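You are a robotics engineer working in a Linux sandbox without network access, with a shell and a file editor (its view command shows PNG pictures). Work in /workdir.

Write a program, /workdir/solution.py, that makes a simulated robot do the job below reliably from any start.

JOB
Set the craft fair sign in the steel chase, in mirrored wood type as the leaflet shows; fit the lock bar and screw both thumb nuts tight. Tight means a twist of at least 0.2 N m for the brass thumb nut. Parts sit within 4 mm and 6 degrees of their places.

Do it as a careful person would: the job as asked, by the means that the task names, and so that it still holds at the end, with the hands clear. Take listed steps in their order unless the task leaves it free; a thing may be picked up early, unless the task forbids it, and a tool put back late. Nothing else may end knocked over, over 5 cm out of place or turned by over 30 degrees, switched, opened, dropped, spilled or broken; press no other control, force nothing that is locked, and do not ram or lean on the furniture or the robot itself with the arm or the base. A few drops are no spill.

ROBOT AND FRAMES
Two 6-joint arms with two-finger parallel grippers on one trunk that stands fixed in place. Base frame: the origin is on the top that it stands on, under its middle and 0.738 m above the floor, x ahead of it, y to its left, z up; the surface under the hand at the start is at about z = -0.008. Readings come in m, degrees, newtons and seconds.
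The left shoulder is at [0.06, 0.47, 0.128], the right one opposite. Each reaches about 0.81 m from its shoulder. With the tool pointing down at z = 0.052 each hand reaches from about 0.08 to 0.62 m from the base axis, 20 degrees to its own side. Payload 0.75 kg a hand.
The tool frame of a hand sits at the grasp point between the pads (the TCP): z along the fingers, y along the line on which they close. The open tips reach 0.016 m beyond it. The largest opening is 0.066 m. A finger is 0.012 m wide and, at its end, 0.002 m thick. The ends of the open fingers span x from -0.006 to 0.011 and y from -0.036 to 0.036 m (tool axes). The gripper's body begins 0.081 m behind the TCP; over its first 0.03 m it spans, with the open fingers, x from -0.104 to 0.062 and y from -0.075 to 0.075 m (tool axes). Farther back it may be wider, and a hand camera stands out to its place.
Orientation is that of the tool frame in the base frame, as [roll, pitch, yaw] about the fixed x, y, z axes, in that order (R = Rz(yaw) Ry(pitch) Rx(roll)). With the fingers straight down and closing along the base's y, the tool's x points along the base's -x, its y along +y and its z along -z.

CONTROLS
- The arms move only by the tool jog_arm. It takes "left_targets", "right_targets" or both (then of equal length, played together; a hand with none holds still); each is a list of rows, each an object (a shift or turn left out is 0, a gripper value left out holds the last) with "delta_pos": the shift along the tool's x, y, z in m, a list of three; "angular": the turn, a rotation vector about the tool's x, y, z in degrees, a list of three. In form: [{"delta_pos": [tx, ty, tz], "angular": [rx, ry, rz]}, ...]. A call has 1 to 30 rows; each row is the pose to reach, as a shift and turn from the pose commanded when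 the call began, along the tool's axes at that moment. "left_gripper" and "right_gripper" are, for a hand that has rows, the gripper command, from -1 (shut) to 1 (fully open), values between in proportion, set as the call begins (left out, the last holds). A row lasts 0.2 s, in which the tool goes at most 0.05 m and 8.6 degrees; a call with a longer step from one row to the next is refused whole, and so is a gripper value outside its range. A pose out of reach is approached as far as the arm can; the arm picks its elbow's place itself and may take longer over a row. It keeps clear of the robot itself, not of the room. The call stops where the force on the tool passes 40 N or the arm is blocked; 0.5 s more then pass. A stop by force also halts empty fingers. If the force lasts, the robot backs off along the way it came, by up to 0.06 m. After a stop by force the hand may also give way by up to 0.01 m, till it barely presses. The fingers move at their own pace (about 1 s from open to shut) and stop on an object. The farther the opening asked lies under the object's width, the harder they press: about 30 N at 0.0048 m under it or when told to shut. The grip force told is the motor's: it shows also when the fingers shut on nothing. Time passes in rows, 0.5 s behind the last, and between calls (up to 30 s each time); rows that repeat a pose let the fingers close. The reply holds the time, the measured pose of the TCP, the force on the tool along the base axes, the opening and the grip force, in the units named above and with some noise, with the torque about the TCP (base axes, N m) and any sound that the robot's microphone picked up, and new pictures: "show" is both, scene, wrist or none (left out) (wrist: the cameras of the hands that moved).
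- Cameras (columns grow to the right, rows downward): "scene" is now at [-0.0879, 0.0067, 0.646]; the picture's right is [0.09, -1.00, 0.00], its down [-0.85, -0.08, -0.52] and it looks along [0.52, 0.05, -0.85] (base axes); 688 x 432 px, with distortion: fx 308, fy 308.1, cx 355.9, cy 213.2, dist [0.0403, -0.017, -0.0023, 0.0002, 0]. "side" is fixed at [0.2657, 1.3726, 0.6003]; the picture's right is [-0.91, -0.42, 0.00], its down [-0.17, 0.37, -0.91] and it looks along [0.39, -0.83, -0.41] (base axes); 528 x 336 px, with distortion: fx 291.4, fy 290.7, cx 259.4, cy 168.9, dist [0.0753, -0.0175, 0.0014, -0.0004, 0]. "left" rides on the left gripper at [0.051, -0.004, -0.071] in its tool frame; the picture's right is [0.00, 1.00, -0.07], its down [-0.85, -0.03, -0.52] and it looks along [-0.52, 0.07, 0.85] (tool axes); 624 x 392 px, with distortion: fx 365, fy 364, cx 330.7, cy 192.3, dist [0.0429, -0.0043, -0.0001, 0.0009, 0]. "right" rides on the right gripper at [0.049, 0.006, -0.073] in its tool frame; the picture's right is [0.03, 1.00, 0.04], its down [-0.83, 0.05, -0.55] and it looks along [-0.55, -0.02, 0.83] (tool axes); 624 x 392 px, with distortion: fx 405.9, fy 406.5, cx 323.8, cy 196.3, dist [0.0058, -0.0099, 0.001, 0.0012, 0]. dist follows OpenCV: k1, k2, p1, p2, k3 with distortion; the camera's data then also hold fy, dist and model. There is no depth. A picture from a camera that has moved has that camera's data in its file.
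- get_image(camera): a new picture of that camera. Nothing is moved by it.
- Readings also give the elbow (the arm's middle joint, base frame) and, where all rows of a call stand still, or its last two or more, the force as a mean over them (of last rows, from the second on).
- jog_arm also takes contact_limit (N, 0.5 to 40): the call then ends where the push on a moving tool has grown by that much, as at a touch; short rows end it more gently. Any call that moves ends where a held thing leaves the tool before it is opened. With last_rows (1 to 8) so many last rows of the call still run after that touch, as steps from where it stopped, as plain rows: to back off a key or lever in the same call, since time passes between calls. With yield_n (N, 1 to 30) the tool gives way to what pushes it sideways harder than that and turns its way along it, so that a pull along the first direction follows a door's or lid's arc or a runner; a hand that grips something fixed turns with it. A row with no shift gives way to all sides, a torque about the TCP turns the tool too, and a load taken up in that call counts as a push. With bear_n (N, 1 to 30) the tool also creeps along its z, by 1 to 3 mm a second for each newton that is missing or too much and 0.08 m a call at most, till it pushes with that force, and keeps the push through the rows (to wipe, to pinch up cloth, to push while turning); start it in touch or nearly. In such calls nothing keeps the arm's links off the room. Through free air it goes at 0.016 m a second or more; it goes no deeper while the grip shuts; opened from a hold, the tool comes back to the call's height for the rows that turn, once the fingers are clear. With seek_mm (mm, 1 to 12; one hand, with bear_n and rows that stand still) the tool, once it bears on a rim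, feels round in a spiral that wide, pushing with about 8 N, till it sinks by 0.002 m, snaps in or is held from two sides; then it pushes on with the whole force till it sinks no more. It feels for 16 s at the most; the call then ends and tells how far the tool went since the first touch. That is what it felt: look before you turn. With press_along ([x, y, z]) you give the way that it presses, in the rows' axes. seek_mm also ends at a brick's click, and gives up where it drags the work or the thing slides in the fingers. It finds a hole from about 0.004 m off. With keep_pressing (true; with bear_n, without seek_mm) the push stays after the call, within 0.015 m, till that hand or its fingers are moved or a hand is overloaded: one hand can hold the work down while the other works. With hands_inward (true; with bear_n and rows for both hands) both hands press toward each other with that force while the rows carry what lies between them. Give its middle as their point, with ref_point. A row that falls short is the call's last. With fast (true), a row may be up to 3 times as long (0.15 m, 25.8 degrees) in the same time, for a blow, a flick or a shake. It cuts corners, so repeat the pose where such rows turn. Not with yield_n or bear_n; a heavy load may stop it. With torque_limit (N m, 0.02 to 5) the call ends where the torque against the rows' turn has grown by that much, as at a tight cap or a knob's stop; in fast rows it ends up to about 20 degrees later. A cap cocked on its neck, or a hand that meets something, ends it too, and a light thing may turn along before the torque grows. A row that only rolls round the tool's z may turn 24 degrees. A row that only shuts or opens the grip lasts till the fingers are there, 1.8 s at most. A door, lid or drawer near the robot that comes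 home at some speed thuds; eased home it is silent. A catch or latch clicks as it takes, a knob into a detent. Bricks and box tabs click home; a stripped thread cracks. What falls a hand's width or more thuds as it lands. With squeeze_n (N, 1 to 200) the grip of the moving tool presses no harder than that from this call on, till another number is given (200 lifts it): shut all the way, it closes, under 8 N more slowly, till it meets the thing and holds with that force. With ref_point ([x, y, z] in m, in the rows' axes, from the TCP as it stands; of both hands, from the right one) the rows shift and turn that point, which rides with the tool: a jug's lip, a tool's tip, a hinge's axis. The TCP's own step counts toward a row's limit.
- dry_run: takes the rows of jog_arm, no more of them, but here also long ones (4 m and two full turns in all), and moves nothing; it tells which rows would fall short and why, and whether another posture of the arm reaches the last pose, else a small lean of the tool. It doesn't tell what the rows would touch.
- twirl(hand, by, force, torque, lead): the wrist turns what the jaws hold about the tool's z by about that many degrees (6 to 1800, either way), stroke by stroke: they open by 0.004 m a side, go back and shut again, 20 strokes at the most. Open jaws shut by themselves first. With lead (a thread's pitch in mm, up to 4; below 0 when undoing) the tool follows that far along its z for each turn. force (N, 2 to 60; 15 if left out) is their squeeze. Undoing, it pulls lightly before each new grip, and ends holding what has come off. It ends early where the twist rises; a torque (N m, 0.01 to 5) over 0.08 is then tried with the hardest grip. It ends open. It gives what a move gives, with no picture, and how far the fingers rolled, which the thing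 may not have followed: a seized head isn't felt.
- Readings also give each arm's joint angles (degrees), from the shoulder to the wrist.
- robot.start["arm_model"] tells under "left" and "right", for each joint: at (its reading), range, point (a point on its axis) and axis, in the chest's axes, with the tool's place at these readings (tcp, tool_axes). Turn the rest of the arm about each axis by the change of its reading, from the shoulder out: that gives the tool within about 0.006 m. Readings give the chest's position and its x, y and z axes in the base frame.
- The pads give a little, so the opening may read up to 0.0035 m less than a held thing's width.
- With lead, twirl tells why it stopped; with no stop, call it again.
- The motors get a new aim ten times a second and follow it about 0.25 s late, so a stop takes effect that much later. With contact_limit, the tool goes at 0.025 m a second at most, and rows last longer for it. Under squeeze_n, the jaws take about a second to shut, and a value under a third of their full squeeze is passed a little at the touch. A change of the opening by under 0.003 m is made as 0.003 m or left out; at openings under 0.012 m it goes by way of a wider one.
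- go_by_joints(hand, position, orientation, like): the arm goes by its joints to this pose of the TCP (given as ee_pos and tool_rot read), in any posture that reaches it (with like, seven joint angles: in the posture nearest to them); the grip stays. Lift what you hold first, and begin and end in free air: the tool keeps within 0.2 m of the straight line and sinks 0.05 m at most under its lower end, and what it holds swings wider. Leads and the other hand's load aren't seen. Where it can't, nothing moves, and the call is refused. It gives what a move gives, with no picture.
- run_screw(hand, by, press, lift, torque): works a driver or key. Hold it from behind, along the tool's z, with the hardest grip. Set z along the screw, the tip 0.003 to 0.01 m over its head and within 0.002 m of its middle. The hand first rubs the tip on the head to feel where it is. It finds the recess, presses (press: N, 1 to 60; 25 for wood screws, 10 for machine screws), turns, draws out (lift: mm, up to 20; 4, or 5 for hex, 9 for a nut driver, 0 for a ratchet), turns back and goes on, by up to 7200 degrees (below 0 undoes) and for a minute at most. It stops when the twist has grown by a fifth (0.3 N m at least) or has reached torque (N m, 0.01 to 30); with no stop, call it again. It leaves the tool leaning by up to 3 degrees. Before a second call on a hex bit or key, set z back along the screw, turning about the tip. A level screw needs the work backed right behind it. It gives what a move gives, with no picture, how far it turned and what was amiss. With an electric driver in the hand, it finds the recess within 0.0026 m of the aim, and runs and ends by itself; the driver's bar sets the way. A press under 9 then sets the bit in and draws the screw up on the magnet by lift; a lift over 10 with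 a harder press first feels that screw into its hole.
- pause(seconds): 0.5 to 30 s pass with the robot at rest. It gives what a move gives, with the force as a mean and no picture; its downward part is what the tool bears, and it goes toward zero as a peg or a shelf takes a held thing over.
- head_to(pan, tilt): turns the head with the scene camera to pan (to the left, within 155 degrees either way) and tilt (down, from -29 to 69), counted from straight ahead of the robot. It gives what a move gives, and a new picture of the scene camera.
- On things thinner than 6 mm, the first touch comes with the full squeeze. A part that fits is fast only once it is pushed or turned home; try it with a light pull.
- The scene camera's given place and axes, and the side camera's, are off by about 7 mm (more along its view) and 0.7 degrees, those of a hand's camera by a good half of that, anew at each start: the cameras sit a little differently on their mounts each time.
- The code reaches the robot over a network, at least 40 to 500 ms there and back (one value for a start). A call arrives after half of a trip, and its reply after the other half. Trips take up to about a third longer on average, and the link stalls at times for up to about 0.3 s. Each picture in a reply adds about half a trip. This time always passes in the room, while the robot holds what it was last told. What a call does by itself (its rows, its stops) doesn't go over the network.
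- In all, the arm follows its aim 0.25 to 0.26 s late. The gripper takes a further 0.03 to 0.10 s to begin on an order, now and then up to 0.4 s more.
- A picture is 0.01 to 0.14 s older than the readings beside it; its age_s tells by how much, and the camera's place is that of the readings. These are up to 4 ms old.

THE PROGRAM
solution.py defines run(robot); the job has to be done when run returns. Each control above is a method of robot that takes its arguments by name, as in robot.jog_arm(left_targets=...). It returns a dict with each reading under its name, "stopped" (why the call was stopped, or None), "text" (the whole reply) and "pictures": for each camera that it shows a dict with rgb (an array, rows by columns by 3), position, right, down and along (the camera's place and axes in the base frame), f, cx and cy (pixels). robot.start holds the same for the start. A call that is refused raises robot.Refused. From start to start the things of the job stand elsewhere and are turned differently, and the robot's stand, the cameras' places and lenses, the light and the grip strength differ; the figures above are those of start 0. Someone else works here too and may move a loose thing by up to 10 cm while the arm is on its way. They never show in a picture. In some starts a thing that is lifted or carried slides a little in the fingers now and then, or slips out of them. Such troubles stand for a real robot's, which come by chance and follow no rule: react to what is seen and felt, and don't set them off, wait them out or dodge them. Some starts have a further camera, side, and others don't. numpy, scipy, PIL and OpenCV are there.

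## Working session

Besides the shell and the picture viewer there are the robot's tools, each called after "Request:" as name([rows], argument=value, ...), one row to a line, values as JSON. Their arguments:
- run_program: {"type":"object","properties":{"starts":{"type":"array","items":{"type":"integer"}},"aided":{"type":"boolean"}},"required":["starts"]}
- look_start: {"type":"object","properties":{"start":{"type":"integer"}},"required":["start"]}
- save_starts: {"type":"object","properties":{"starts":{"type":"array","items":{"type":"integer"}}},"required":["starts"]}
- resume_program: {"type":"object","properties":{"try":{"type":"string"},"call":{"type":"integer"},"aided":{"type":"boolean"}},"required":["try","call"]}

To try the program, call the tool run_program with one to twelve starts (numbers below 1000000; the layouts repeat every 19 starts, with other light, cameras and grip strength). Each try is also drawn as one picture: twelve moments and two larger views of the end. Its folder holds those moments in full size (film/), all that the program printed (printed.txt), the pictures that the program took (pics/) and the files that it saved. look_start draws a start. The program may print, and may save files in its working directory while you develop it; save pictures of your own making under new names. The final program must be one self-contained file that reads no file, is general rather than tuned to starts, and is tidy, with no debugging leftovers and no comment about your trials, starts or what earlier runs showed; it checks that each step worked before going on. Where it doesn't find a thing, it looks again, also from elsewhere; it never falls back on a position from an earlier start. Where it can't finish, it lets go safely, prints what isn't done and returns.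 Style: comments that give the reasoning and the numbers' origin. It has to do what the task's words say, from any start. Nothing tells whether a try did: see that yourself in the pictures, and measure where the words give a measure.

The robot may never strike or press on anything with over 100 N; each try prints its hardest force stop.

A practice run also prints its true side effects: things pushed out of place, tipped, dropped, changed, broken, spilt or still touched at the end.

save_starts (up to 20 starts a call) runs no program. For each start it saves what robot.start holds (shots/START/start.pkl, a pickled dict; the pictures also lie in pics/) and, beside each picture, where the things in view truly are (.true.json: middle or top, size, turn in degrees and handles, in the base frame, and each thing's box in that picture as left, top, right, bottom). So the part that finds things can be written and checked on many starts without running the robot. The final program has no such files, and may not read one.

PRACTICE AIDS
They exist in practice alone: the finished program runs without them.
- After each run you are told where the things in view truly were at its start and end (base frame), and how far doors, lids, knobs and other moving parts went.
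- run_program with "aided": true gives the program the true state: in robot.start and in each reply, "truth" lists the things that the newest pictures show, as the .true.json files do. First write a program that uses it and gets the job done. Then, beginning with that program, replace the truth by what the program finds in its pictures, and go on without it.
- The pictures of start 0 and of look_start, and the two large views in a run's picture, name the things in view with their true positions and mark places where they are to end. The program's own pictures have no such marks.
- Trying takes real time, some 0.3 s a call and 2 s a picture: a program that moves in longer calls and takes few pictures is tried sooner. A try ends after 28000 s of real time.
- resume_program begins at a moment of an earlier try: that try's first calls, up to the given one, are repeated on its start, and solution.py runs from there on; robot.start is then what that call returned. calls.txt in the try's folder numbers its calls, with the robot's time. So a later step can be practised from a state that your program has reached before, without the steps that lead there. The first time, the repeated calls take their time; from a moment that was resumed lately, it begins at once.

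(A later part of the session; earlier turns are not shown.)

```bash
cd /workdir && cat src/00_header.py src/10_geometry.py src/20_kinematics.py src/30_view.py
```

```text
"""Sets the craft fair sign: ten blocks of wood type, the lock bar and two thumb nuts.

The arms' readings are off by millimetres and degrees, the line of type has 3 mm of play and the
bar 0.3 mm. So all is measured with the hands' cameras against the grid printed on the work board:
each picture tells where the hand truly is, and outlines fitted to the pictures tell where the
parts are, on the bench and in the fingers.

Lengths are in mm and poses are 4 x 4 matrices. Unless told otherwise they are in the board's
frame: origin in the middle of its top, x away from the robot, y to the left, z up.
"""

import contextlib
import copy
import functools
import itertools
from dataclasses import dataclass, replace

import cv2
import numpy as np
from scipy.ndimage import gaussian_filter1d
from scipy.spatial.transform import Rotation
# ------------------------------------------------------------------------------------------------
# Geometry
# ------------------------------------------------------------------------------------------------

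X, Y, Z = np.eye(3)
DEGREE = np.pi / 180
norm, inverse = np.linalg.norm, np.linalg.inv


def frame(axes, origin):
    pose = np.eye(4)
    pose[:3, :3], pose[:3, 3] = axes, origin
    return pose


def shift(x, y, z):
    return frame(np.eye(3), (x, y, z))


def spin(vector):
    return cv2.Rodrigues(np.array(vector, float))[0]


def turn(axis, degrees):
    return frame(spin(axis * degrees * DEGREE), 0)


def carry(pose, points):
    """Points given in a pose's own axes, in the frame that the pose is given in."""
    return np.asarray(points, float) @ pose[:3, :3].T + pose[:3, 3]


def moved(pose, offset):
    return frame(pose[:3, :3], pose[:3, 3] + offset)


def nudge(pose, step):
    """A step is a shift and a turn (radians) about the pose's own origin, in the parent's axes."""
    return frame(spin(step[3:6]) @ pose[:3, :3], pose[:3, 3] + step[:3])


def gap(start, end):
    """The step from one pose to another."""
    rotation = Rotation.from_matrix(end[:3, :3] @ start[:3, :3].T)
    return np.r_[end[:3, 3] - start[:3, 3], rotation.as_rotvec()]


def apart(one, other):
    """The distance and the angle, in degrees, between two poses."""
    step = gap(one, other)
    return norm(step[:3]), norm(step[3:]) / DEGREE


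def unit(vectors):
    return vectors / np.maximum(norm(vectors, axis=-1, keepdims=True), 1e-12)


def angle(one, other):
    return np.arccos(np.clip(unit(one) @ unit(other), -1, 1)) / DEGREE


def aligned(pose, direction, wanted):
    """The pose turned the shortest way about its origin so that a direction becomes another."""
    return nudge(pose, np.r_[0, 0, 0, unit(np.cross(direction, wanted)) * angle(direction, wanted) * DEGREE])


def box_distance(points, low, high):
    """How far points lie outside a box; negative inside."""
    beyond = np.maximum(low - points, points - high)
    return norm(np.maximum(beyond, 0), axis=-1) + np.minimum(beyond.max(axis=-1), 0)


def lattice(low, high, spacing):
    """Points that fill a box, its faces and corners included."""
    steps = [np.linspace(a, b, int(np.ceil((b - a) / spacing)) + 1) for a, b in zip(low, high)]
    return np.array(list(itertools.product(*steps)))


def sample_lines(lines, spacing):
    """Points along straight lines, clear of the corners, and the lines' directions there."""
    points, tangents = [], []
    for start, end in np.array(lines, float):
        count = max(1, int(norm(end - start) / spacing))
        points.append(np.linspace(start, end, count + 2)[1:-1])
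        tangents.append(np.tile(unit(end - start), (count, 1)))
    return np.vstack(points), np.vstack(tangents)


def sample_circle(centre, radius, count):
    around = np.linspace(0, 2 * np.pi, count, endpoint=False)
    outward = np.c_[np.cos(around), np.sin(around), np.zeros(count)]
    return centre + radius * outward, np.cross(Z, outward)
# ------------------------------------------------------------------------------------------------
# The arms' build
# ------------------------------------------------------------------------------------------------

# Link lengths as robot.start["arm_model"] gives them. Joints are counted from the shoulder out
# (waist, shoulder, elbow, forearm roll, wrist pitch, hand roll) and are in degrees.
UPPER_ARM = np.array([59.55, 0, 300])
FOREARM = 300
HAND = 199.7
# Inside the joints' ranges, and clear of the straight elbow and wrist, where the arm locks up.
JOINT_LOW = np.array([-165, -60, 30, -120, 20, -165])
JOINT_HIGH = np.array([165, 65, 165, 120, 119, 165])


class Linkage:
    """The ideal arm in the robot's base frame. Side is 1 for the left arm, -1 for the right."""

    def __init__(self, side):
        self.sense = -side
        self.shoulder = np.array([60, 470 * side, 128.0])

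    def chain(self, joints):
        """The tool's pose, and each joint's axis and a point on it."""
        roll = self.sense * Z
        links = zip(joints, (roll, Y, Y, roll, Y, roll), (0 * Z, UPPER_ARM, FOREARM * Z, 0 * Z, 0 * Z, HAND * Z))
        rotation, place, axes, pivots = np.eye(3), self.shoulder, [], []
        for joint, axis, link in links:
            axes.append(rotation @ axis)
            pivots.append(place)
            rotation = rotation @ spin(axis * joint * DEGREE)
            place = place + rotation @ link
        return frame(rotation, place), np.array(axes), np.array(pivots)

    def tool(self, joints):
        return self.chain(joints)[0]

    def joints(self, tool):
        """The joints for a pose, elbow up. A pose out of reach gives a straight elbow."""
        wrist = tool[:3, 3] - HAND * tool[:3, 2] - self.shoulder
        upper, crank = norm(UPPER_ARM), np.arctan2(UPPER_ARM[0], UPPER_ARM[2])
        bend = np.arccos(np.clip((wrist @ wrist - upper**2 - FOREARM**2) / (2 * upper * FOREARM), -1, 1))
        lean = np.arctan2(norm(wrist[:2]), wrist[2])
        lean -= np.arctan2(FOREARM * np.sin(bend), upper + FOREARM * np.cos(bend))
        waist = np.arctan2(wrist[1], wrist[0])
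        rest = (spin(Z * waist) @ spin(Y * (lean + bend))).T @ tool[:3, :3]
        return np.degrees([
            self.sense * waist, lean - crank, bend + crank,
            self.sense * np.arctan2(rest[1, 2], rest[0, 2]),
            np.arccos(np.clip(rest[2, 2], -1, 1)),
            self.sense * np.arctan2(rest[2, 1], -rest[2, 0])])

    def loads(self, joints):
        """The torque of the arm's weight on each joint in N m, with some 8 N for each link."""
        tool, axes, pivots = self.chain(joints)
        ends = np.vstack([pivots[1:4], tool[:3, 3]])
        levers = (ends[1:] + ends[:-1])[:, None] / 2 - pivots
        carried = np.arange(6) <= np.array([[1], [2], [4]])
        return ((np.cross(levers, -0.008 * Z) * axes).sum(axis=2) * carried).sum(axis=0)

    @staticmethod
    def friction(joints):
        """How far each joint sags from its command, and how far it trails it when it moves.

        Both are read minus commanded angles, fitted to the level reach of the two links in m.
        """
        upper = (spin(Y * joints[1] * DEGREE) @ UPPER_ARM)[0] / 1000
        fore = FOREARM / 1000 * np.sin((joints[1] + joints[2]) * DEGREE)
        sag = np.array([0, 2.8 * upper + 2.1 * fore, 1.4 * fore, 0, 0, 0])
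        trail = np.array([0.18, 0.2 + 1.9 * abs(upper + fore / 2), 0.43, 0.17, 0.25, 0.17])
        return sag, trail


def joint_room(joints):
    """How many degrees are left to the nearest limit; negative beyond it."""
    return min((joints - JOINT_LOW).min(), (JOINT_HIGH - joints).min())
# ------------------------------------------------------------------------------------------------
# Pictures, and fitting outlines to them
# ------------------------------------------------------------------------------------------------

# A finger in the tool frame, from its outline in the hand's pictures: the end of its pad runs
# between these two x at z = TIP, and its edges lead back from there in these directions.
TIP = 16
PAD_X = (-2.03, 7.62)
PAD_MIDDLE = sum(PAD_X) / 2
TIP_THICKNESS = 2.62
INNER_EDGE = np.array([-0.362, 0.101, -1])
OUTER_EDGE = np.array([0.2, 0.437, -1])


def finger_corners(opening, side):
    """The corners of one finger's outline as its camera sees it, from the outer edge to the inner."""
    outer = np.array([PAD_X[1], opening / 2 + TIP_THICKNESS, TIP])
    inner = np.array([PAD_X[0], opening / 2, TIP])
    corners = [outer + 30 * OUTER_EDGE, outer, outer - TIP_THICKNESS * Y, inner, inner + 40 * INNER_EDGE]
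    return np.array(corners) * (1, side, 1)


def pick(image, pixels):
    """The image's values at an array of pixels (rows x columns x 2)."""
    pixels = pixels.astype(np.float32)
    return cv2.remap(image, pixels[..., 0], pixels[..., 1], cv2.INTER_LINEAR)


def disc(size):
    return cv2.getStructuringElement(cv2.MORPH_ELLIPSE, (size, size))


class View:
    """A picture of a hand's camera, freed of distortion, with the readings that came with it."""

    def __init__(self, picture, reading, opening):
        self.reading, self.opening = reading, opening
        self.focal = np.array([picture["f"], picture.get("fy", picture["f"])])
        self.centre = np.array([picture["cx"], picture["cy"]])
        lens = np.vstack([np.c_[np.diag(self.focal), self.centre], Z])
        distortion = np.array(picture.get("dist", np.zeros(5)), float)
        raw = np.asarray(picture["rgb"], np.float32)
        self.rgb = cv2.undistort(raw, lens, distortion)
        inside = cv2.undistort(np.ones_like(raw[..., 0]), lens, distortion) > 0.99
        self.free = cv2.erode(inside.astype(np.uint8), disc(7), borderValue=0)
        axes = Rotation.from_matrix(np.c_[picture["right"], picture["down"], picture["along"]]).as_matrix()
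        # In the tool frame at first, and in the board's once the picture has been located.
        self.camera = inverse(reading) @ frame(axes, 1000 * np.array(picture["position"]))

    @property
    def eye(self):
        return self.camera[:3, 3]

    def tint(self):
        """The logarithms of green and of blue over red, which light and shade leave alone."""
        logarithm = np.log(cv2.GaussianBlur(self.rgb, (0, 0), 1.5) + 4)
        return logarithm[..., 1:] - logarithm[..., :1]

    def showing(self, rgb):
        """The same view with another image."""
        view = copy.copy(self)
        view.rgb = rgb.astype(np.float32)
        return view

    def project(self, points):
        local = (points - self.eye) @ self.camera[:3, :3]
        return local[..., :2] / np.maximum(local[..., 2:], 1) * self.focal + self.centre

    def rays(self, pixels):
        flat = (np.asarray(pixels) - self.centre) / self.focal
        return flat @ self.camera[:3, :2].T + self.camera[:3, 2]

    def hit(self, pixels, height):
        """Where the pixels' rays meet a level plane."""
        rays = self.rays(pixels)
        return self.eye + rays * (height - self.eye[2]) / np.minimum(rays[..., 2:], -1e-3)

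    def at(self, image, points):
        return pick(image, self.project(np.atleast_2d(points))[:, None])[:, 0]

    def shows(self, points):
        return self.at(self.free, points) > 0

    def mask_fingers(self):
        """Takes the fingers out of the free part of the picture; the camera is in the tool frame."""
        for side in (1, -1):
            corners = self.project(finger_corners(self.opening, side))
            corners[0] += 900 * unit(corners[0] - corners[1])
            corners[-1] += 900 * unit(corners[-1] - corners[-2])
            cv2.fillPoly(self.free, [corners.round().astype(np.int32)], 0)
            cv2.polylines(self.free, [corners.round().astype(np.int32)], True, 0, 9)

    def profiles(self, points, tangents, offsets):
        """The picture across an outline: its pixels, their normals (to its right) and the colours."""
        pixels = self.project(points)
        along = unit(self.project(points + 0.1 * tangents) - pixels)
        normals = along[:, ::-1] * (-1, 1)
        across = pixels[:, None] + offsets[:, None] * normals[:, None]
        return pixels, normals, np.mean([pick(self.rgb, across + k * along[:, None]) for k in (-1.5, 0, 1.5)], axis=0)

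    def edges(self, points, tangents, rising, reach):
        """The best edge within so many pixels of each point: its pixel, normal and weight (0 to 1).

        Where rising is set, the picture has to get brighter toward the right of the outline.
        """
        offsets = np.arange(-reach - 2, reach + 2.01, 0.5)
        pixels, normals, colours = self.profiles(points, tangents, offsets)
        change = 2 * gaussian_filter1d(colours, 1.6, axis=1, order=1, mode="nearest")
        steep = np.where(rising[:, None], change.sum(axis=2) / np.sqrt(3), norm(change, axis=2))
        merit = steep * np.exp(-0.5 * (offsets / reach) ** 2) * (abs(offsets) <= reach)
        merit *= pick(self.free, pixels[:, None] + offsets[:, None] * normals[:, None])
        offset, height = best_peaks(offsets, steep, merit)
        # At middle grey, grain makes steps of up to 1.5 levels a pixel, and from 6 on an edge counts
        # in full. In the shade less will do.
        height = height * 130 / (30 + np.clip(colours.mean(axis=(1, 2)), 0, 100))
        return pixels + offset[:, None] * normals, normals, np.clip((height - 1.5) / 4.5, 0, 1)

    def pulls(self, points, pixels, normals):
        """How many pixels points lie off their edges, and the pixels that a shift of 1 mm makes up."""
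        local = (points - self.eye) @ self.camera[:3, :3]
        scaled = normals * self.focal
        slope = np.c_[scaled, -(scaled * local[:, :2]).sum(axis=1) / local[:, 2]] / local[:, 2:]
        return ((pixels - self.project(points)) * normals).sum(axis=1), slope @ self.camera[:3, :3].T


def best_peaks(offsets, curves, merit):
    """The place and height of each curve's peak of greatest merit; the height is 0 if it has none."""
    left, middle, right = curves[:, :-2], curves[:, 1:-1], curves[:, 2:]
    merit = merit[:, 1:-1] * ((middle >= left) & (middle >= right))
    best = np.arange(len(curves)), merit.argmax(axis=1)
    between = (left - right)[best] / np.minimum((left - 2 * middle + right)[best], -1e-6) / 2
    place = offsets[best[1] + 1] + np.clip(between, -0.5, 0.5) * (offsets[1] - offsets[0])
    return place, middle[best] * (merit[best] > 0)


def robust_step(errors, slopes, weights, softness, stiffness, drift):
    """A least-squares step that gives little say to errors beyond softness (Cauchy weights).

    Stiffness holds the unknowns to their first guess, from which they have drifted so far. Returns
    the step and the information in the errors. Neighbouring points share their errors, so each
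    counts as if it were three times as rough as it is.
    """
    step = np.zeros(len(drift))
    for _ in range(5):
        say = weights / (softness**2 + (errors - slopes @ step) ** 2) / 9
        information = (slopes.T * say) @ slopes
        step = np.linalg.solve(information + stiffness, (slopes.T * say) @ errors - stiffness @ drift)
    return step, information


def camera_mount(views):
    """The camera's true pose in the tool frame, from the outline of the open fingers, if it fits.

    The given pose is off by some 4 mm and a third of a degree. The views have to show different
    things behind the fingers: in their upper quartile only the fingers stay dark and colourless.
    The first steps go by colour alone, as a lit facet of a finger makes an edge in the brightness.
    """
    stack = views[0].showing(np.percentile([view.rgb for view in views], 75, axis=0))
    colour = np.percentile([np.ptp(cv2.blur(view.rgb, (3, 3)), axis=2) for view in views], 75, axis=0)
    coloured = np.dstack(3 * [200 * np.clip(colour / np.median(colour), 0.25, 0.6)])
    given = stack.camera
    lines = []
    for side in (1, -1):
        corners = finger_corners(stack.opening, side)
        lines += [corners[k:k + 2][::side] for k in (0, 2, 3)]
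    points, tangents = sample_lines(lines, 1.4)
    stiffness = np.diag(np.repeat([4, 0.3 * DEGREE], 3) ** -2.0)
    for reach in (60, 40, 30, 20, 12, 8, 5, 3, 2, 2):
        view = stack.showing(coloured) if reach > 3 else stack
        pixels, normals, weights = view.edges(points, tangents, np.ones(len(points), bool), reach)
        errors, slopes = view.pulls(points, pixels, normals)
        slopes = -np.c_[slopes, np.cross(points - view.eye, slopes)]
        step, _ = robust_step(errors, slopes, weights, reach / 8, stiffness, gap(given, view.camera))
        stack.camera = nudge(stack.camera, step)
    note('mount', six(gap(given, stack.camera)), np.mean(weights * (abs(errors) < 1)) / np.mean(stack.shows(points)), np.median(abs(errors[weights > .5])))  #DEV
    return stack.camera if np.sum(weights * (abs(errors) < 1)) > 0.85 * np.sum(stack.shows(points)) else None
```

```bash
cd /workdir && cat src/40_locate.py src/50_parts.py
```

```text
# ------------------------------------------------------------------------------------------------
# Where a hand truly is
# ------------------------------------------------------------------------------------------------

# The work board: half its size, half the size of its blue face, and the pitch of the grid, which
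# has a crossing in the middle. The table lies one board's thickness lower.
BOARD = np.array([170, 430])
BLUE_FACE = np.array([164, 424])
PITCH = 50
TABLE = -12
# Blue over red (see View.tint) is over 0.35 on the board and under 0.15 on steel.
BLUE = 0.25


def blue_mask(view):
    return ((view.tint[..., 1] > BLUE) & (view.tint[..., 0] > 0) & (view.rgb[..., 2] > 25)) * view.free


def grid_pixels(view):
    """Pixels in the middle of thin bright lines on blue, and the lines' directions."""
    blue = cv2.erode(blue_mask(view), disc(11)) > 0
    if not blue.any():
        return np.zeros((2, 0, 2))
    light = np.log(cv2.GaussianBlur(view.rgb @ np.float32([0.4, 0.45, 0.15]), (0, 0), 1.5) + 3)
    dx, dy = (cv2.Sobel(light, -1, *order, scale=1 / 8) for order in ((1, 0), (0, 1)))
    dxx, dxy, dyy = (cv2.Sobel(light, -1, *order, scale=1 / 4) for order in ((2, 0), (1, 1), (0, 2)))
    across = np.arctan2(cv2.GaussianBlur(-2 * dxy, (0, 0), 1), cv2.GaussianBlur(dyy - dxx, (0, 0), 1)) / 2
    nx, ny = np.cos(across), np.sin(across)
    bend = dxx * nx * nx + 2 * dxy * nx * ny + dyy * ny * ny
    crest = -(dx * nx + dy * ny) / np.minimum(bend, -1e-9)
    ridge = blue & (bend < -3.5 * np.median(abs(bend[blue]))) & (abs(crest) < 0.6)
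    _, labels, sizes, _ = cv2.connectedComponentsWithStats(ridge.astype(np.uint8))
    ridge &= (sizes[:, 2:4].max(axis=1) >= 12)[labels]
    normals = np.c_[nx[ridge], ny[ridge]]
    return np.argwhere(ridge)[:, ::-1] + crest[ridge, None] * normals, normals[:, ::-1] * (-1, 1)


class Locator:
    """Turns an arm's readings into true poses: a Kalman filter that each picture corrects.

    Its state is the board's place (x, y, z, turn), each joint's offset, each joint's give under
    load, a fixed step in the tool frame, and a local step for what these leave over, which fades
    as the hand moves on.
    """

    PLACE, OFFSETS, GIVE, FIXED, LOCAL = slice(0, 4), slice(4, 10), slice(10, 16), slice(16, 22), slice(22, 28)
    SPREAD = np.r_[60, 60, 8, 5 * DEGREE, [2.2] * 6, 0.01, 0.12, 0.25, 0.6, 0.6, 0.01,
                   np.repeat([1, 0.3 * DEGREE, 0.9, 0.25 * DEGREE], 3)]

    def __init__(self, linkage):
        self.linkage = linkage
        self.state = np.zeros(len(self.SPREAD))
        # Till it has been seen, the board is taken to lie in the middle of what the arms reach.
        self.state[:2] = 370, 100
        self.covariance = None
        self.mount, self.calibrated = None, False
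        self.last_reading = np.eye(4)

    @property
    def base(self):
        """The pose of the robot's base frame."""
        return self._base(self.state)

    def _base(self, state):
        return inverse(frame(spin(Z * state[self.PLACE][3]), state[self.PLACE][:3]))

    def _kept(self, reading):
        distance, degrees = apart(self.last_reading, reading)
        return 0.98 * np.exp(-distance / 200 - degrees / 90)

    def true_pose(self, reading, state=None):
        state = self.state if state is None else state
        joints = self.linkage.joints(reading)
        actual = joints + state[self.OFFSETS] + state[self.GIVE] * self.linkage.loads(joints)
        # Out of reach the ideal arm falls short of the reading; that remainder is kept.
        remainder = inverse(self.linkage.tool(joints)) @ reading
        tool = self._base(state) @ self.linkage.tool(actual) @ nudge(remainder, state[self.FIXED])
        return nudge(tool, self._kept(reading) * state[self.LOCAL])

    def reading_for(self, pose):
        reading = inverse(self.base) @ pose
        for _ in range(3):
            reading = reading @ inverse(self.true_pose(reading)) @ pose
        return reading

    def _slopes(self, reading):
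        pose = self.true_pose(reading)
        steps = [gap(pose, self.true_pose(reading, self.state + change)) for change in np.diag(self.SPREAD / 100)]
        return np.transpose(steps) * 100 / self.SPREAD

    def _forget(self, views):
        """The joints are off by degrees, but so that the fingertips are off by millimetres only."""
        slopes = np.vstack([self._slopes(view.reading)[:3] for view in views])
        slopes[:, self.PLACE] = 0
        self.covariance = np.linalg.inv(np.diag(self.SPREAD**-2.0) + slopes.T @ slopes / (7**2 * len(views)))

    def calibrate(self, views):
        """Locates views taken with open fingers; True if that worked.

        The first time, the camera's mount and the board have to be found in them.
        """
        if not self.calibrated:
            if len(views) < 3 or (mount := camera_mount(views)) is None:
                return False
            self.mount = mount
            for view in views:
                view.camera = self.mount
                view.mask_fingers()
            views = sorted(views, key=lambda view: -blue_mask(view).sum(dtype=int))
            self._forget(views)
            located = [view for view in views if self.locate(view)]
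            if len(located) < 2:
                return False
            # So far the origin is just some crossing of the grid. The edges of the blue face tell which.
            self.state[:3] = carry(inverse(self.base), self._middle(located))
            self._forget(views)
            self.calibrated = True
        for view in 2 * views:
            self.locate(view)
        return True

    @staticmethod
    def _middle(views):
        places, votes = [], []
        for view in views:
            rows, columns = 6 * np.argwhere(view.free[::6, ::6]).T
            places.append(view.hit(np.c_[columns, rows], 0)[:, :2])
            # Parts hide some of the board, so what isn't blue counts for less.
            votes.append(np.where(blue_mask(view)[rows, columns], 1, -0.5))
        places, votes = np.vstack(places), np.concatenate(votes)
        crossings = lattice((-300, -600, 0), (300, 600, 0), PITCH)
        return max(crossings, key=lambda middle: votes[(abs(places - middle[:2]) < BLUE_FACE).all(axis=1)].sum())

    def locate(self, view):
        """Gives the view its camera's true pose and learns from it; False if it shows no grid."""
        kept = self._kept(view.reading)
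        self.last_reading = view.reading
        self.state[self.LOCAL] *= kept
        self.covariance[self.LOCAL] *= kept
        self.covariance[:, self.LOCAL] *= kept
        self.covariance[self.LOCAL, self.LOCAL] += (1 - kept**2) * np.diag(self.SPREAD[self.LOCAL] ** 2)

        view.camera = self.mount
        view.mask_fingers()
        expected, slopes = self.true_pose(view.reading), self._slopes(view.reading)
        doubt = slopes @ self.covariance @ slopes.T
        found = self._match_grid(view, expected, doubt)
        if found:
            tool, information = found
            gain = self.covariance @ slopes.T
            for _ in range(3):
                self.state += gain @ np.linalg.solve(doubt, gap(self.true_pose(view.reading), tool))
            self.covariance -= gain @ information @ np.linalg.solve(np.eye(6) + doubt @ information, gain.T)
            self.covariance = (self.covariance + self.covariance.T) / 2
        view.camera = self.true_pose(view.reading) @ self.mount
        return bool(found)

    def _match_grid(self, view, expected, doubt):
        """The tool's pose that puts the lines in the picture on the grid, and how sure it is."""
        pixels, along = grid_pixels(view)
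        if len(pixels) < 60:
            return None
        view.camera = expected @ self.mount
        across = abs(view.hit(pixels + along, 0) - view.hit(pixels, 0))[:, :2].argmin(axis=1)
        stiffness = np.linalg.inv(doubt)

        def refine(tool, hold, softnesses):
            for softness in softnesses:
                view.camera = tool @ self.mount
                points = view.hit(pixels, 0)
                points += np.eye(3)[across] * (PITCH * np.round(points / PITCH) - points)
                normals = unit(view.project(points + np.eye(3)[1 - across]) - view.project(points))[:, ::-1] * (-1, 1)
                errors, slopes = view.pulls(points, pixels, normals)
                slopes = -np.c_[slopes, np.cross(points - tool[:3, 3], slopes)]
                step, information = robust_step(errors, slopes, 1, softness, hold, gap(expected, tool))
                tool = nudge(tool, step)
            return tool, information, np.mean(abs(errors) < 1.2)

        tool = nudge(expected, self._coarse_step(view, expected, doubt, pixels, across))
        tool = refine(tool, np.linalg.inv(4 * doubt + np.diag([900, 900, 0, 0, 0, 0])), (6, 3, 1))[0]
        cells = [moved(tool, cell) for cell in lattice((-PITCH, -PITCH, 0), (PITCH, PITCH, 0), PITCH)]

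        def surprise(pose):
            return gap(expected, pose) @ stiffness @ gap(expected, pose)

        tool, information, share = refine(min(cells, key=surprise), stiffness, (0.7, 0.5))
        return (tool, information) if share > 0.6 and surprise(tool) < 100 else None

    @staticmethod
    def _coarse_step(view, expected, doubt, pixels, across):
        """Tries many tilts and heights and keeps that at which the lines repeat best at the pitch."""
        steps = np.random.default_rng(0).multivariate_normal(np.zeros(6), 1.5 * doubt, 800)
        steps[:, :2] = 0
        rotations = Rotation.from_rotvec(steps[:, 3:]).as_matrix()
        some = slice(None, None, 1 + len(pixels) // 250)
        eyes = (rotations @ (view.eye - expected[:3, 3]) + expected[:3, 3] + steps[:, :3])[..., None]
        rays = rotations @ view.rays(pixels[some]).T
        places = (eyes - rays * eyes[:, 2:] / rays[:, 2:])[:, :2]
        beats = (np.exp(2j * np.pi * places / PITCH) * np.eye(2)[across[some]].T).sum(axis=2)
        best = abs(beats).sum(axis=1).argmax()
        return np.r_[-np.angle(beats[best]) * PITCH / (2 * np.pi), steps[best, 2:]]
# ------------------------------------------------------------------------------------------------
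# The parts
# ------------------------------------------------------------------------------------------------

# The line as the leaflet shows it, from left to right with the rail at the top. Type reads
# backward, so it prints CRAFT * FAIR. The leaflet's steps (FAIR, flower, CRAFT) run the same way.
LINE = "RIAF*TFARC"

# All sizes below are measured in close pictures. A set is larger or smaller by some percent as a
# whole; that scale is measured on the chase.
BLOCK_LENGTH, BLOCK_WOOD, BLOCK_TOP = 34, 19.5, 22
BLOCK_WIDTHS = {"R": 26.5, "I": 13.15, "A": 28.3, "F": 20.85, "*": 31.2, "T": 22.7, "C": 24.6}
# In the chase's frame x points to the rail and y to the start of the line.
CHASE_HALF = (39.65, 181.3)
PLATE_TOP, RAIL_TOP, RAIL_FACE, END_BLOCK_FACE, SLOT_END = 8.7, 18.3, 21.4, -10.9, 122.85
STUD_X, STUD_Y, STUD_TOP, STUD_RADIUS = -24.35, 162.5, 31.15, 3
BAR_HALF, BAR_TOP, BAR_HOLE = (10.42, 179.45), 11.3, 3.3
# The nut's width is over the ridges of its knurl; its radius is that of the mean outline. It stands
# on a plain boss.
NUT_WIDTH, NUT_RADIUS, NUT_TOP, NUT_HOLE, BOSS_RADIUS, BOSS_TOP = 23.3, 11.25, 15, 3.08, 7.7, 4.5


def arc(middle, radii, first, last):
    return [(middle + radii[0] * np.cos(a), radii[1] * np.sin(a)) for a in np.radians(np.linspace(first, last, 17))]


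def petals():
    petal = ((-30, 8.4), (-19, 11.1), (-12, 12.7), (-5, 13.7), (5, 13.7), (12, 12.7), (19, 11.1))
    return [(-r * np.sin((a + k) * DEGREE), r * np.cos((a + k) * DEGREE)) for k in range(0, 360, 60) for a, r in petal]


# The raised, mirrored signs, y toward the letter's top: rims run anticlockwise, holes clockwise.
GLYPHS = {
    "R": [[(11.2, 14.5), (-2, 14.5), (-5.2, 14), (-7.9, 12.3), (-9.7, 9.4), (-10.1, 5.2), (-9.5, 2.2), (-7.9, -0.3),
           (-4.8, -2.7), (-11.1, -14.5), (-5.6, -14.5), (0.1, -3.4), (6.3, -3.4), (6.3, -14.5), (11.2, -14.5)],
          [(-4, 9), (-1.4, 10), (6.3, 10), (6.3, 1.2), (-2, 1.2), (-4.4, 2.8), (-5.1, 6.1)]],
    "I": [[(3.65, 14.5), (-3.65, 14.5), (-3.65, -14.5), (3.65, -14.5)]],
    "A": [[(3, 14.5), (-3, 14.5), (-12.1, -14.5), (-7.1, -14.5), (-4.9, -7), (4.9, -7), (7.1, -14.5), (12.1, -14.5)],
          [(0, 9.7), (3.7, -2.5), (-3.7, -2.5)]],
    "F": [[(8.3, 14.5), (-8.3, 14.5), (-8.3, 10), (3.8, 10), (3.8, 0.8), (-7.9, 0.8), (-7.9, -3.7), (3.8, -3.7),
           (3.8, -14.5), (8.3, -14.5)]],
    "*": [petals()],
    "T": [[(9.3, 14.5), (-9.3, 14.5), (-9.3, 10), (-2.3, 10), (-2.3, -14.5), (2.3, -14.5), (2.3, 10), (9.3, 10)]],
    "C": [arc(-0.65, (11.1, 14.8), -152.6, 152.6) + arc(-0.65, (6.7, 10.3), 150, -150)],
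}


def box_lines(low, high, eye):
    """The edges of a box that belong to a face turned to the eye."""
    bounds = np.array([low, high], float)
    facing = np.array([eye < bounds[0], eye > bounds[1]])
    lines = []
    for one, other in ((1, 2), (2, 0), (0, 1)):
        for i, j in itertools.product((0, 1), repeat=2):
            if facing[i, one] or facing[j, other]:
                line = bounds.copy()
                line[:, one], line[:, other] = bounds[i, one], bounds[j, other]
                lines.append(line)
    return lines


def join_outlines(plain, dark=()):
    """Points, tangents, and whether it is dark to their left, of both kinds of sampled outlines."""
    points, tangents = (np.vstack(column) for column in zip(*plain, *dark))
    return points, tangents, np.arange(len(points)) >= sum(len(piece[0]) for piece in plain)


class Block:
    """Like the other shapes, it has its origin in the middle of its underside.

    Grips are the lines along which the fingers may close, each with the width there. Let go at a
    lean of up to rights_itself degrees, a part falls flat: that is well short of its tipping point.
    """

    def __init__(self, sign):
        self.sign, self.width = sign, BLOCK_WIDTHS[sign]
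        self.name = "flower" if sign == "*" else f"letter {sign}"
        self.ways = (0, 180) if sign in "I*" else (0,)
        self.high = np.array([self.width / 2, BLOCK_LENGTH / 2, BLOCK_WOOD])
        self.low = self.high * (-1, -1, 0)
        self.boxes = [(self.low, self.high + (BLOCK_TOP - BLOCK_WOOD) * Z)]
        self.grips = (Y, BLOCK_LENGTH), (X, self.width)
        self.rights_itself = np.arctan2(self.width, BLOCK_TOP) / DEGREE - 10
        loops = [np.c_[loop, np.zeros(len(loop))] for loop in GLYPHS[sign]]
        sides = [(loop[k - 1], loop[k]) for loop in loops for k in range(len(loop))]
        self.rim, self.tangents = sample_lines(sides, 1.2)
        self.print = np.zeros((400, 400), np.uint8)
        cv2.fillPoly(self.print, [(10 * loop[:, :2] + 200).round().astype(np.int32) for loop in loops], 1)

    def inked(self, points):
        cells = np.clip(10 * points[..., :2] + 200.5, 0, 399).astype(int)
        return self.print[cells[..., 1], cells[..., 0]]

    def outline(self, eye):
        # The sign's walls are dark too: where one faces the eye, the wood begins at its foot.
        wall = (np.cross(self.tangents, Z) * (eye - self.rim)).sum(axis=1) > 0
        sign = self.rim + np.outer(np.where(wall, BLOCK_WOOD, BLOCK_TOP), Z), self.tangents
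        legible = unit(eye - BLOCK_TOP * Z)[2] > 0.35
        return join_outlines([sample_lines(box_lines(self.low, self.high, eye), 2.5)], [sign] * int(legible))


class Chase:
    name = "chase"
    boxes = [np.array(box) for box in (
        ((-CHASE_HALF[0], -CHASE_HALF[1], 0), (*CHASE_HALF, PLATE_TOP)),
        ((RAIL_FACE, -CHASE_HALF[1], 0), (*CHASE_HALF, RAIL_TOP)),
        ((END_BLOCK_FACE, SLOT_END, 0), (*CHASE_HALF, RAIL_TOP)),
        ((END_BLOCK_FACE, -CHASE_HALF[1], 0), (CHASE_HALF[0], -SLOT_END, RAIL_TOP)),
        *(((STUD_X - STUD_RADIUS, y - STUD_RADIUS, 0), (STUD_X + STUD_RADIUS, y + STUD_RADIUS, STUD_TOP))
          for y in (STUD_Y, -STUD_Y)))]

    @staticmethod
    def outline(eye):
        x, y = CHASE_HALF
        top = [(x, 0), (x, y), (END_BLOCK_FACE, y), (END_BLOCK_FACE, SLOT_END), (RAIL_FACE, SLOT_END), (RAIL_FACE, 0)]
        plate = [(-x, 0), (-x, y), (END_BLOCK_FACE, y)]
        half = np.array([((*a, z), (*b, z)) for path, z in ((top, RAIL_TOP), (plate, PLATE_TOP))
                         for a, b in zip(path, path[1:])])
        return join_outlines([sample_lines([*half, *(half * (1, -1, 1))], 3)])


class Bar:
    """The bar, with its origin so far along it from its middle."""

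    name = "lock bar"
    grips = (X, 2 * BAR_HALF[0]), (Z, BAR_TOP)
    rights_itself = 52

    def __init__(self, origin):
        self.low = np.array([-BAR_HALF[0], -BAR_HALF[1] - origin, 0])
        self.high = np.array([BAR_HALF[0], BAR_HALF[1] - origin, BAR_TOP])
        self.boxes = [(self.low, self.high)]
        self.holes = STUD_Y - origin, -STUD_Y - origin

    def outline(self, eye):
        mouths = [np.array([0, y, BAR_TOP * (eye[2] > 0)]) for y in self.holes]
        holes = [sample_circle(mouth, BAR_HOLE, 24) for mouth in mouths if abs(unit(eye - mouth)[2]) > 0.4]
        return join_outlines([sample_lines(box_lines(self.low, self.high, eye), 3)], holes)


class Nut:
    name = "thumb nut"
    boxes = [np.array([(-NUT_RADIUS, -NUT_RADIUS, 0), (NUT_RADIUS, NUT_RADIUS, NUT_TOP)])]
    grips = [(turn(Z, yaw)[:3, 0], NUT_WIDTH) for yaw in range(0, 180, 30)]
    rights_itself = 22

    @staticmethod
    def outline(eye):
        steep = unit(eye - NUT_TOP / 2 * Z)[2]
        top, bottom = (sample_circle(z * Z, NUT_RADIUS, 40) for z in (NUT_TOP, BOSS_TOP))
        holes = [sample_circle(NUT_TOP * (steep > 0) * Z, NUT_HOLE, 20)] * int(abs(steep) > 0.5)
        if steep > 0.5:
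            return join_outlines([top], holes)

        def half(circle, side):
            return tuple(column[side * circle[0][:, :2] @ eye[:2] > 0] for column in circle)

        # Otherwise little but its silhouette stands out.
        aside = NUT_RADIUS * unit(np.cross(Z, eye))
        flanks = [(side + BOSS_TOP * Z, side + NUT_TOP * Z) for side in (aside, -aside)]
        rims = [half(top, 1 if steep < 0 else -1),
                half(sample_circle(0 * Z, BOSS_RADIUS, 28), -1 if -0.5 < steep < 0 else 1),
                half(bottom, -1 if steep < -0.5 else 1)]
        return join_outlines([sample_lines(flanks, 1.2 + 5 * steep**2), *rims], holes)


BLOCKS = {sign: Block(sign) for sign in GLYPHS}
CHASE, BAR, BAR_END, NUT = Chase(), Bar(0), Bar(STUD_Y), Nut()


@dataclass(eq=False)
class Part:
    """A shape at a pose. Support is the share of its outline that the pictures bore out.

    Of an unread block only the wood has been seen, and on which side its sign is. Of a packed one
    only the sign counts, as its neighbours hide its edges.
    """

    shape: object
    pose: np.ndarray
    scale: float
    support: float = 0
    unread: bool = False
    packed: bool = False

    def point(self, nominal):
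        return carry(self.pose, self.scale * np.array(nominal))

    @property
    def middle(self):
        return self.point(np.mean(self.shape.boxes[0], axis=0))

    @property
    def face(self):
        """The middle of its top."""
        return self.point(self.shape.boxes[0][1] * Z)

    def body(self, spacing=1000):
        """Points that fill its main box; just the corners if no spacing is given."""
        return self.point(lattice(*self.shape.boxes[0], spacing))

    @property
    def lean(self):
        return angle(self.pose[:3, 2], Z)

    def legible(self, view):
        return isinstance(self.shape, Block) and not self.unread and unit(view.eye - self.face) @ self.pose[:3, 2] > 0.6

    def showing(self, views):
        return [view for view in views
                if view.shows(self.body(10)).mean() > 0.7 and unit(view.eye - self.middle)[2] > 0.3]

    def distance(self, points):
        local = carry(inverse(self.pose), points)
        distances = [box_distance(local, self.scale * low, self.scale * high) for low, high in self.shape.boxes]
        return np.min(distances, axis=0)

    def outline(self, view):
        """The part of its outline that lies in the free part of a picture."""
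        points, tangents, rising = self.shape.outline(carry(inverse(self.pose), view.eye) / self.scale)
        shown = view.shows(self.point(points)) & ~np.where(rising, self.unread, self.packed)
        return self.point(points[shown]), tangents[shown] @ self.pose[:3, :3].T, rising[shown]


# How far a part may be from its first guess: along and about (degrees) its own axes, and in scale.
LYING = (10, 10, 0, 0, 0, 10, 0)
ON_SIDE = (0, 10, 10, 10, 0, 0, 0)
ON_END = (10, 0, 10, 0, 10, 0, 0)
UPRIGHT = (10, 10, 5, 0, 0, 10, 0)
STEADY = (4, 4, 4, 4, 4, 4, 0)
LOOSE = (10, 10, 10, 15, 15, 15, 0)
ON_STUD = (0.4, 0.4, 4, 1, 1, 0.2, 0)
RESIZED = (10, 10, 0, 0, 0, 10, 0.05)


def fit(part, views, freedom=LYING, reaches=(3, 2, 1, 0.7)):
    """The part moved till its outline lies on the pictures' edges, sought within reaches (mm)."""
    guess, part = part, replace(part, support=0)
    axes = np.eye(7)
    axes[:6, :6] = np.kron(np.eye(2), part.pose[:3, :3])
    spread = np.maximum(freedom, 1e-5) * np.repeat([1, DEGREE, 1], (3, 3, 1))
    stiffness = axes / spread**2 @ axes.T
    for reach in reaches:
        rows = []
        for view in views:
            points, tangents, rising = part.outline(view)
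            if len(points) < 12:
                continue
            within = max(2, round(reach * view.focal[0] / np.median(norm(points - view.eye, axis=1))))
            pixels, normals, weights = view.edges(points, tangents, rising, within)
            errors, slopes = view.pulls(points, pixels, normals)
            levers = points - part.pose[:3, 3]
            slopes = np.c_[slopes, np.cross(levers, slopes), (levers * slopes).sum(axis=1)]
            rows.append(np.c_[weights, errors / within, slopes / within])
        if not rows:
            return replace(guess, support=0)
        rows = np.vstack(rows)
        weights, errors, slopes = rows[:, 0], rows[:, 1], rows[:, 2:]
        drift = np.r_[gap(guess.pose, part.pose), part.scale - guess.scale]
        step, _ = robust_step(errors, slopes, weights, 0.2, stiffness, drift)
        support = np.mean(weights * np.exp(-((errors - slopes @ step) / 0.5) ** 2))
        part = replace(part, pose=nudge(part.pose, step), scale=part.scale + step[6], support=support)
    return part


def best(parts):
    return max(parts, key=lambda part: part.support, default=None)


def distinct(parts, distance, merit=lambda part: part.support):
    """The best of each group of parts that lie on one spot."""
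    kept = []
    for part in sorted(parts, key=merit, reverse=True):
        if all(norm(part.middle - other.middle) > distance for other in kept):
            kept.append(part)
    return kept
```

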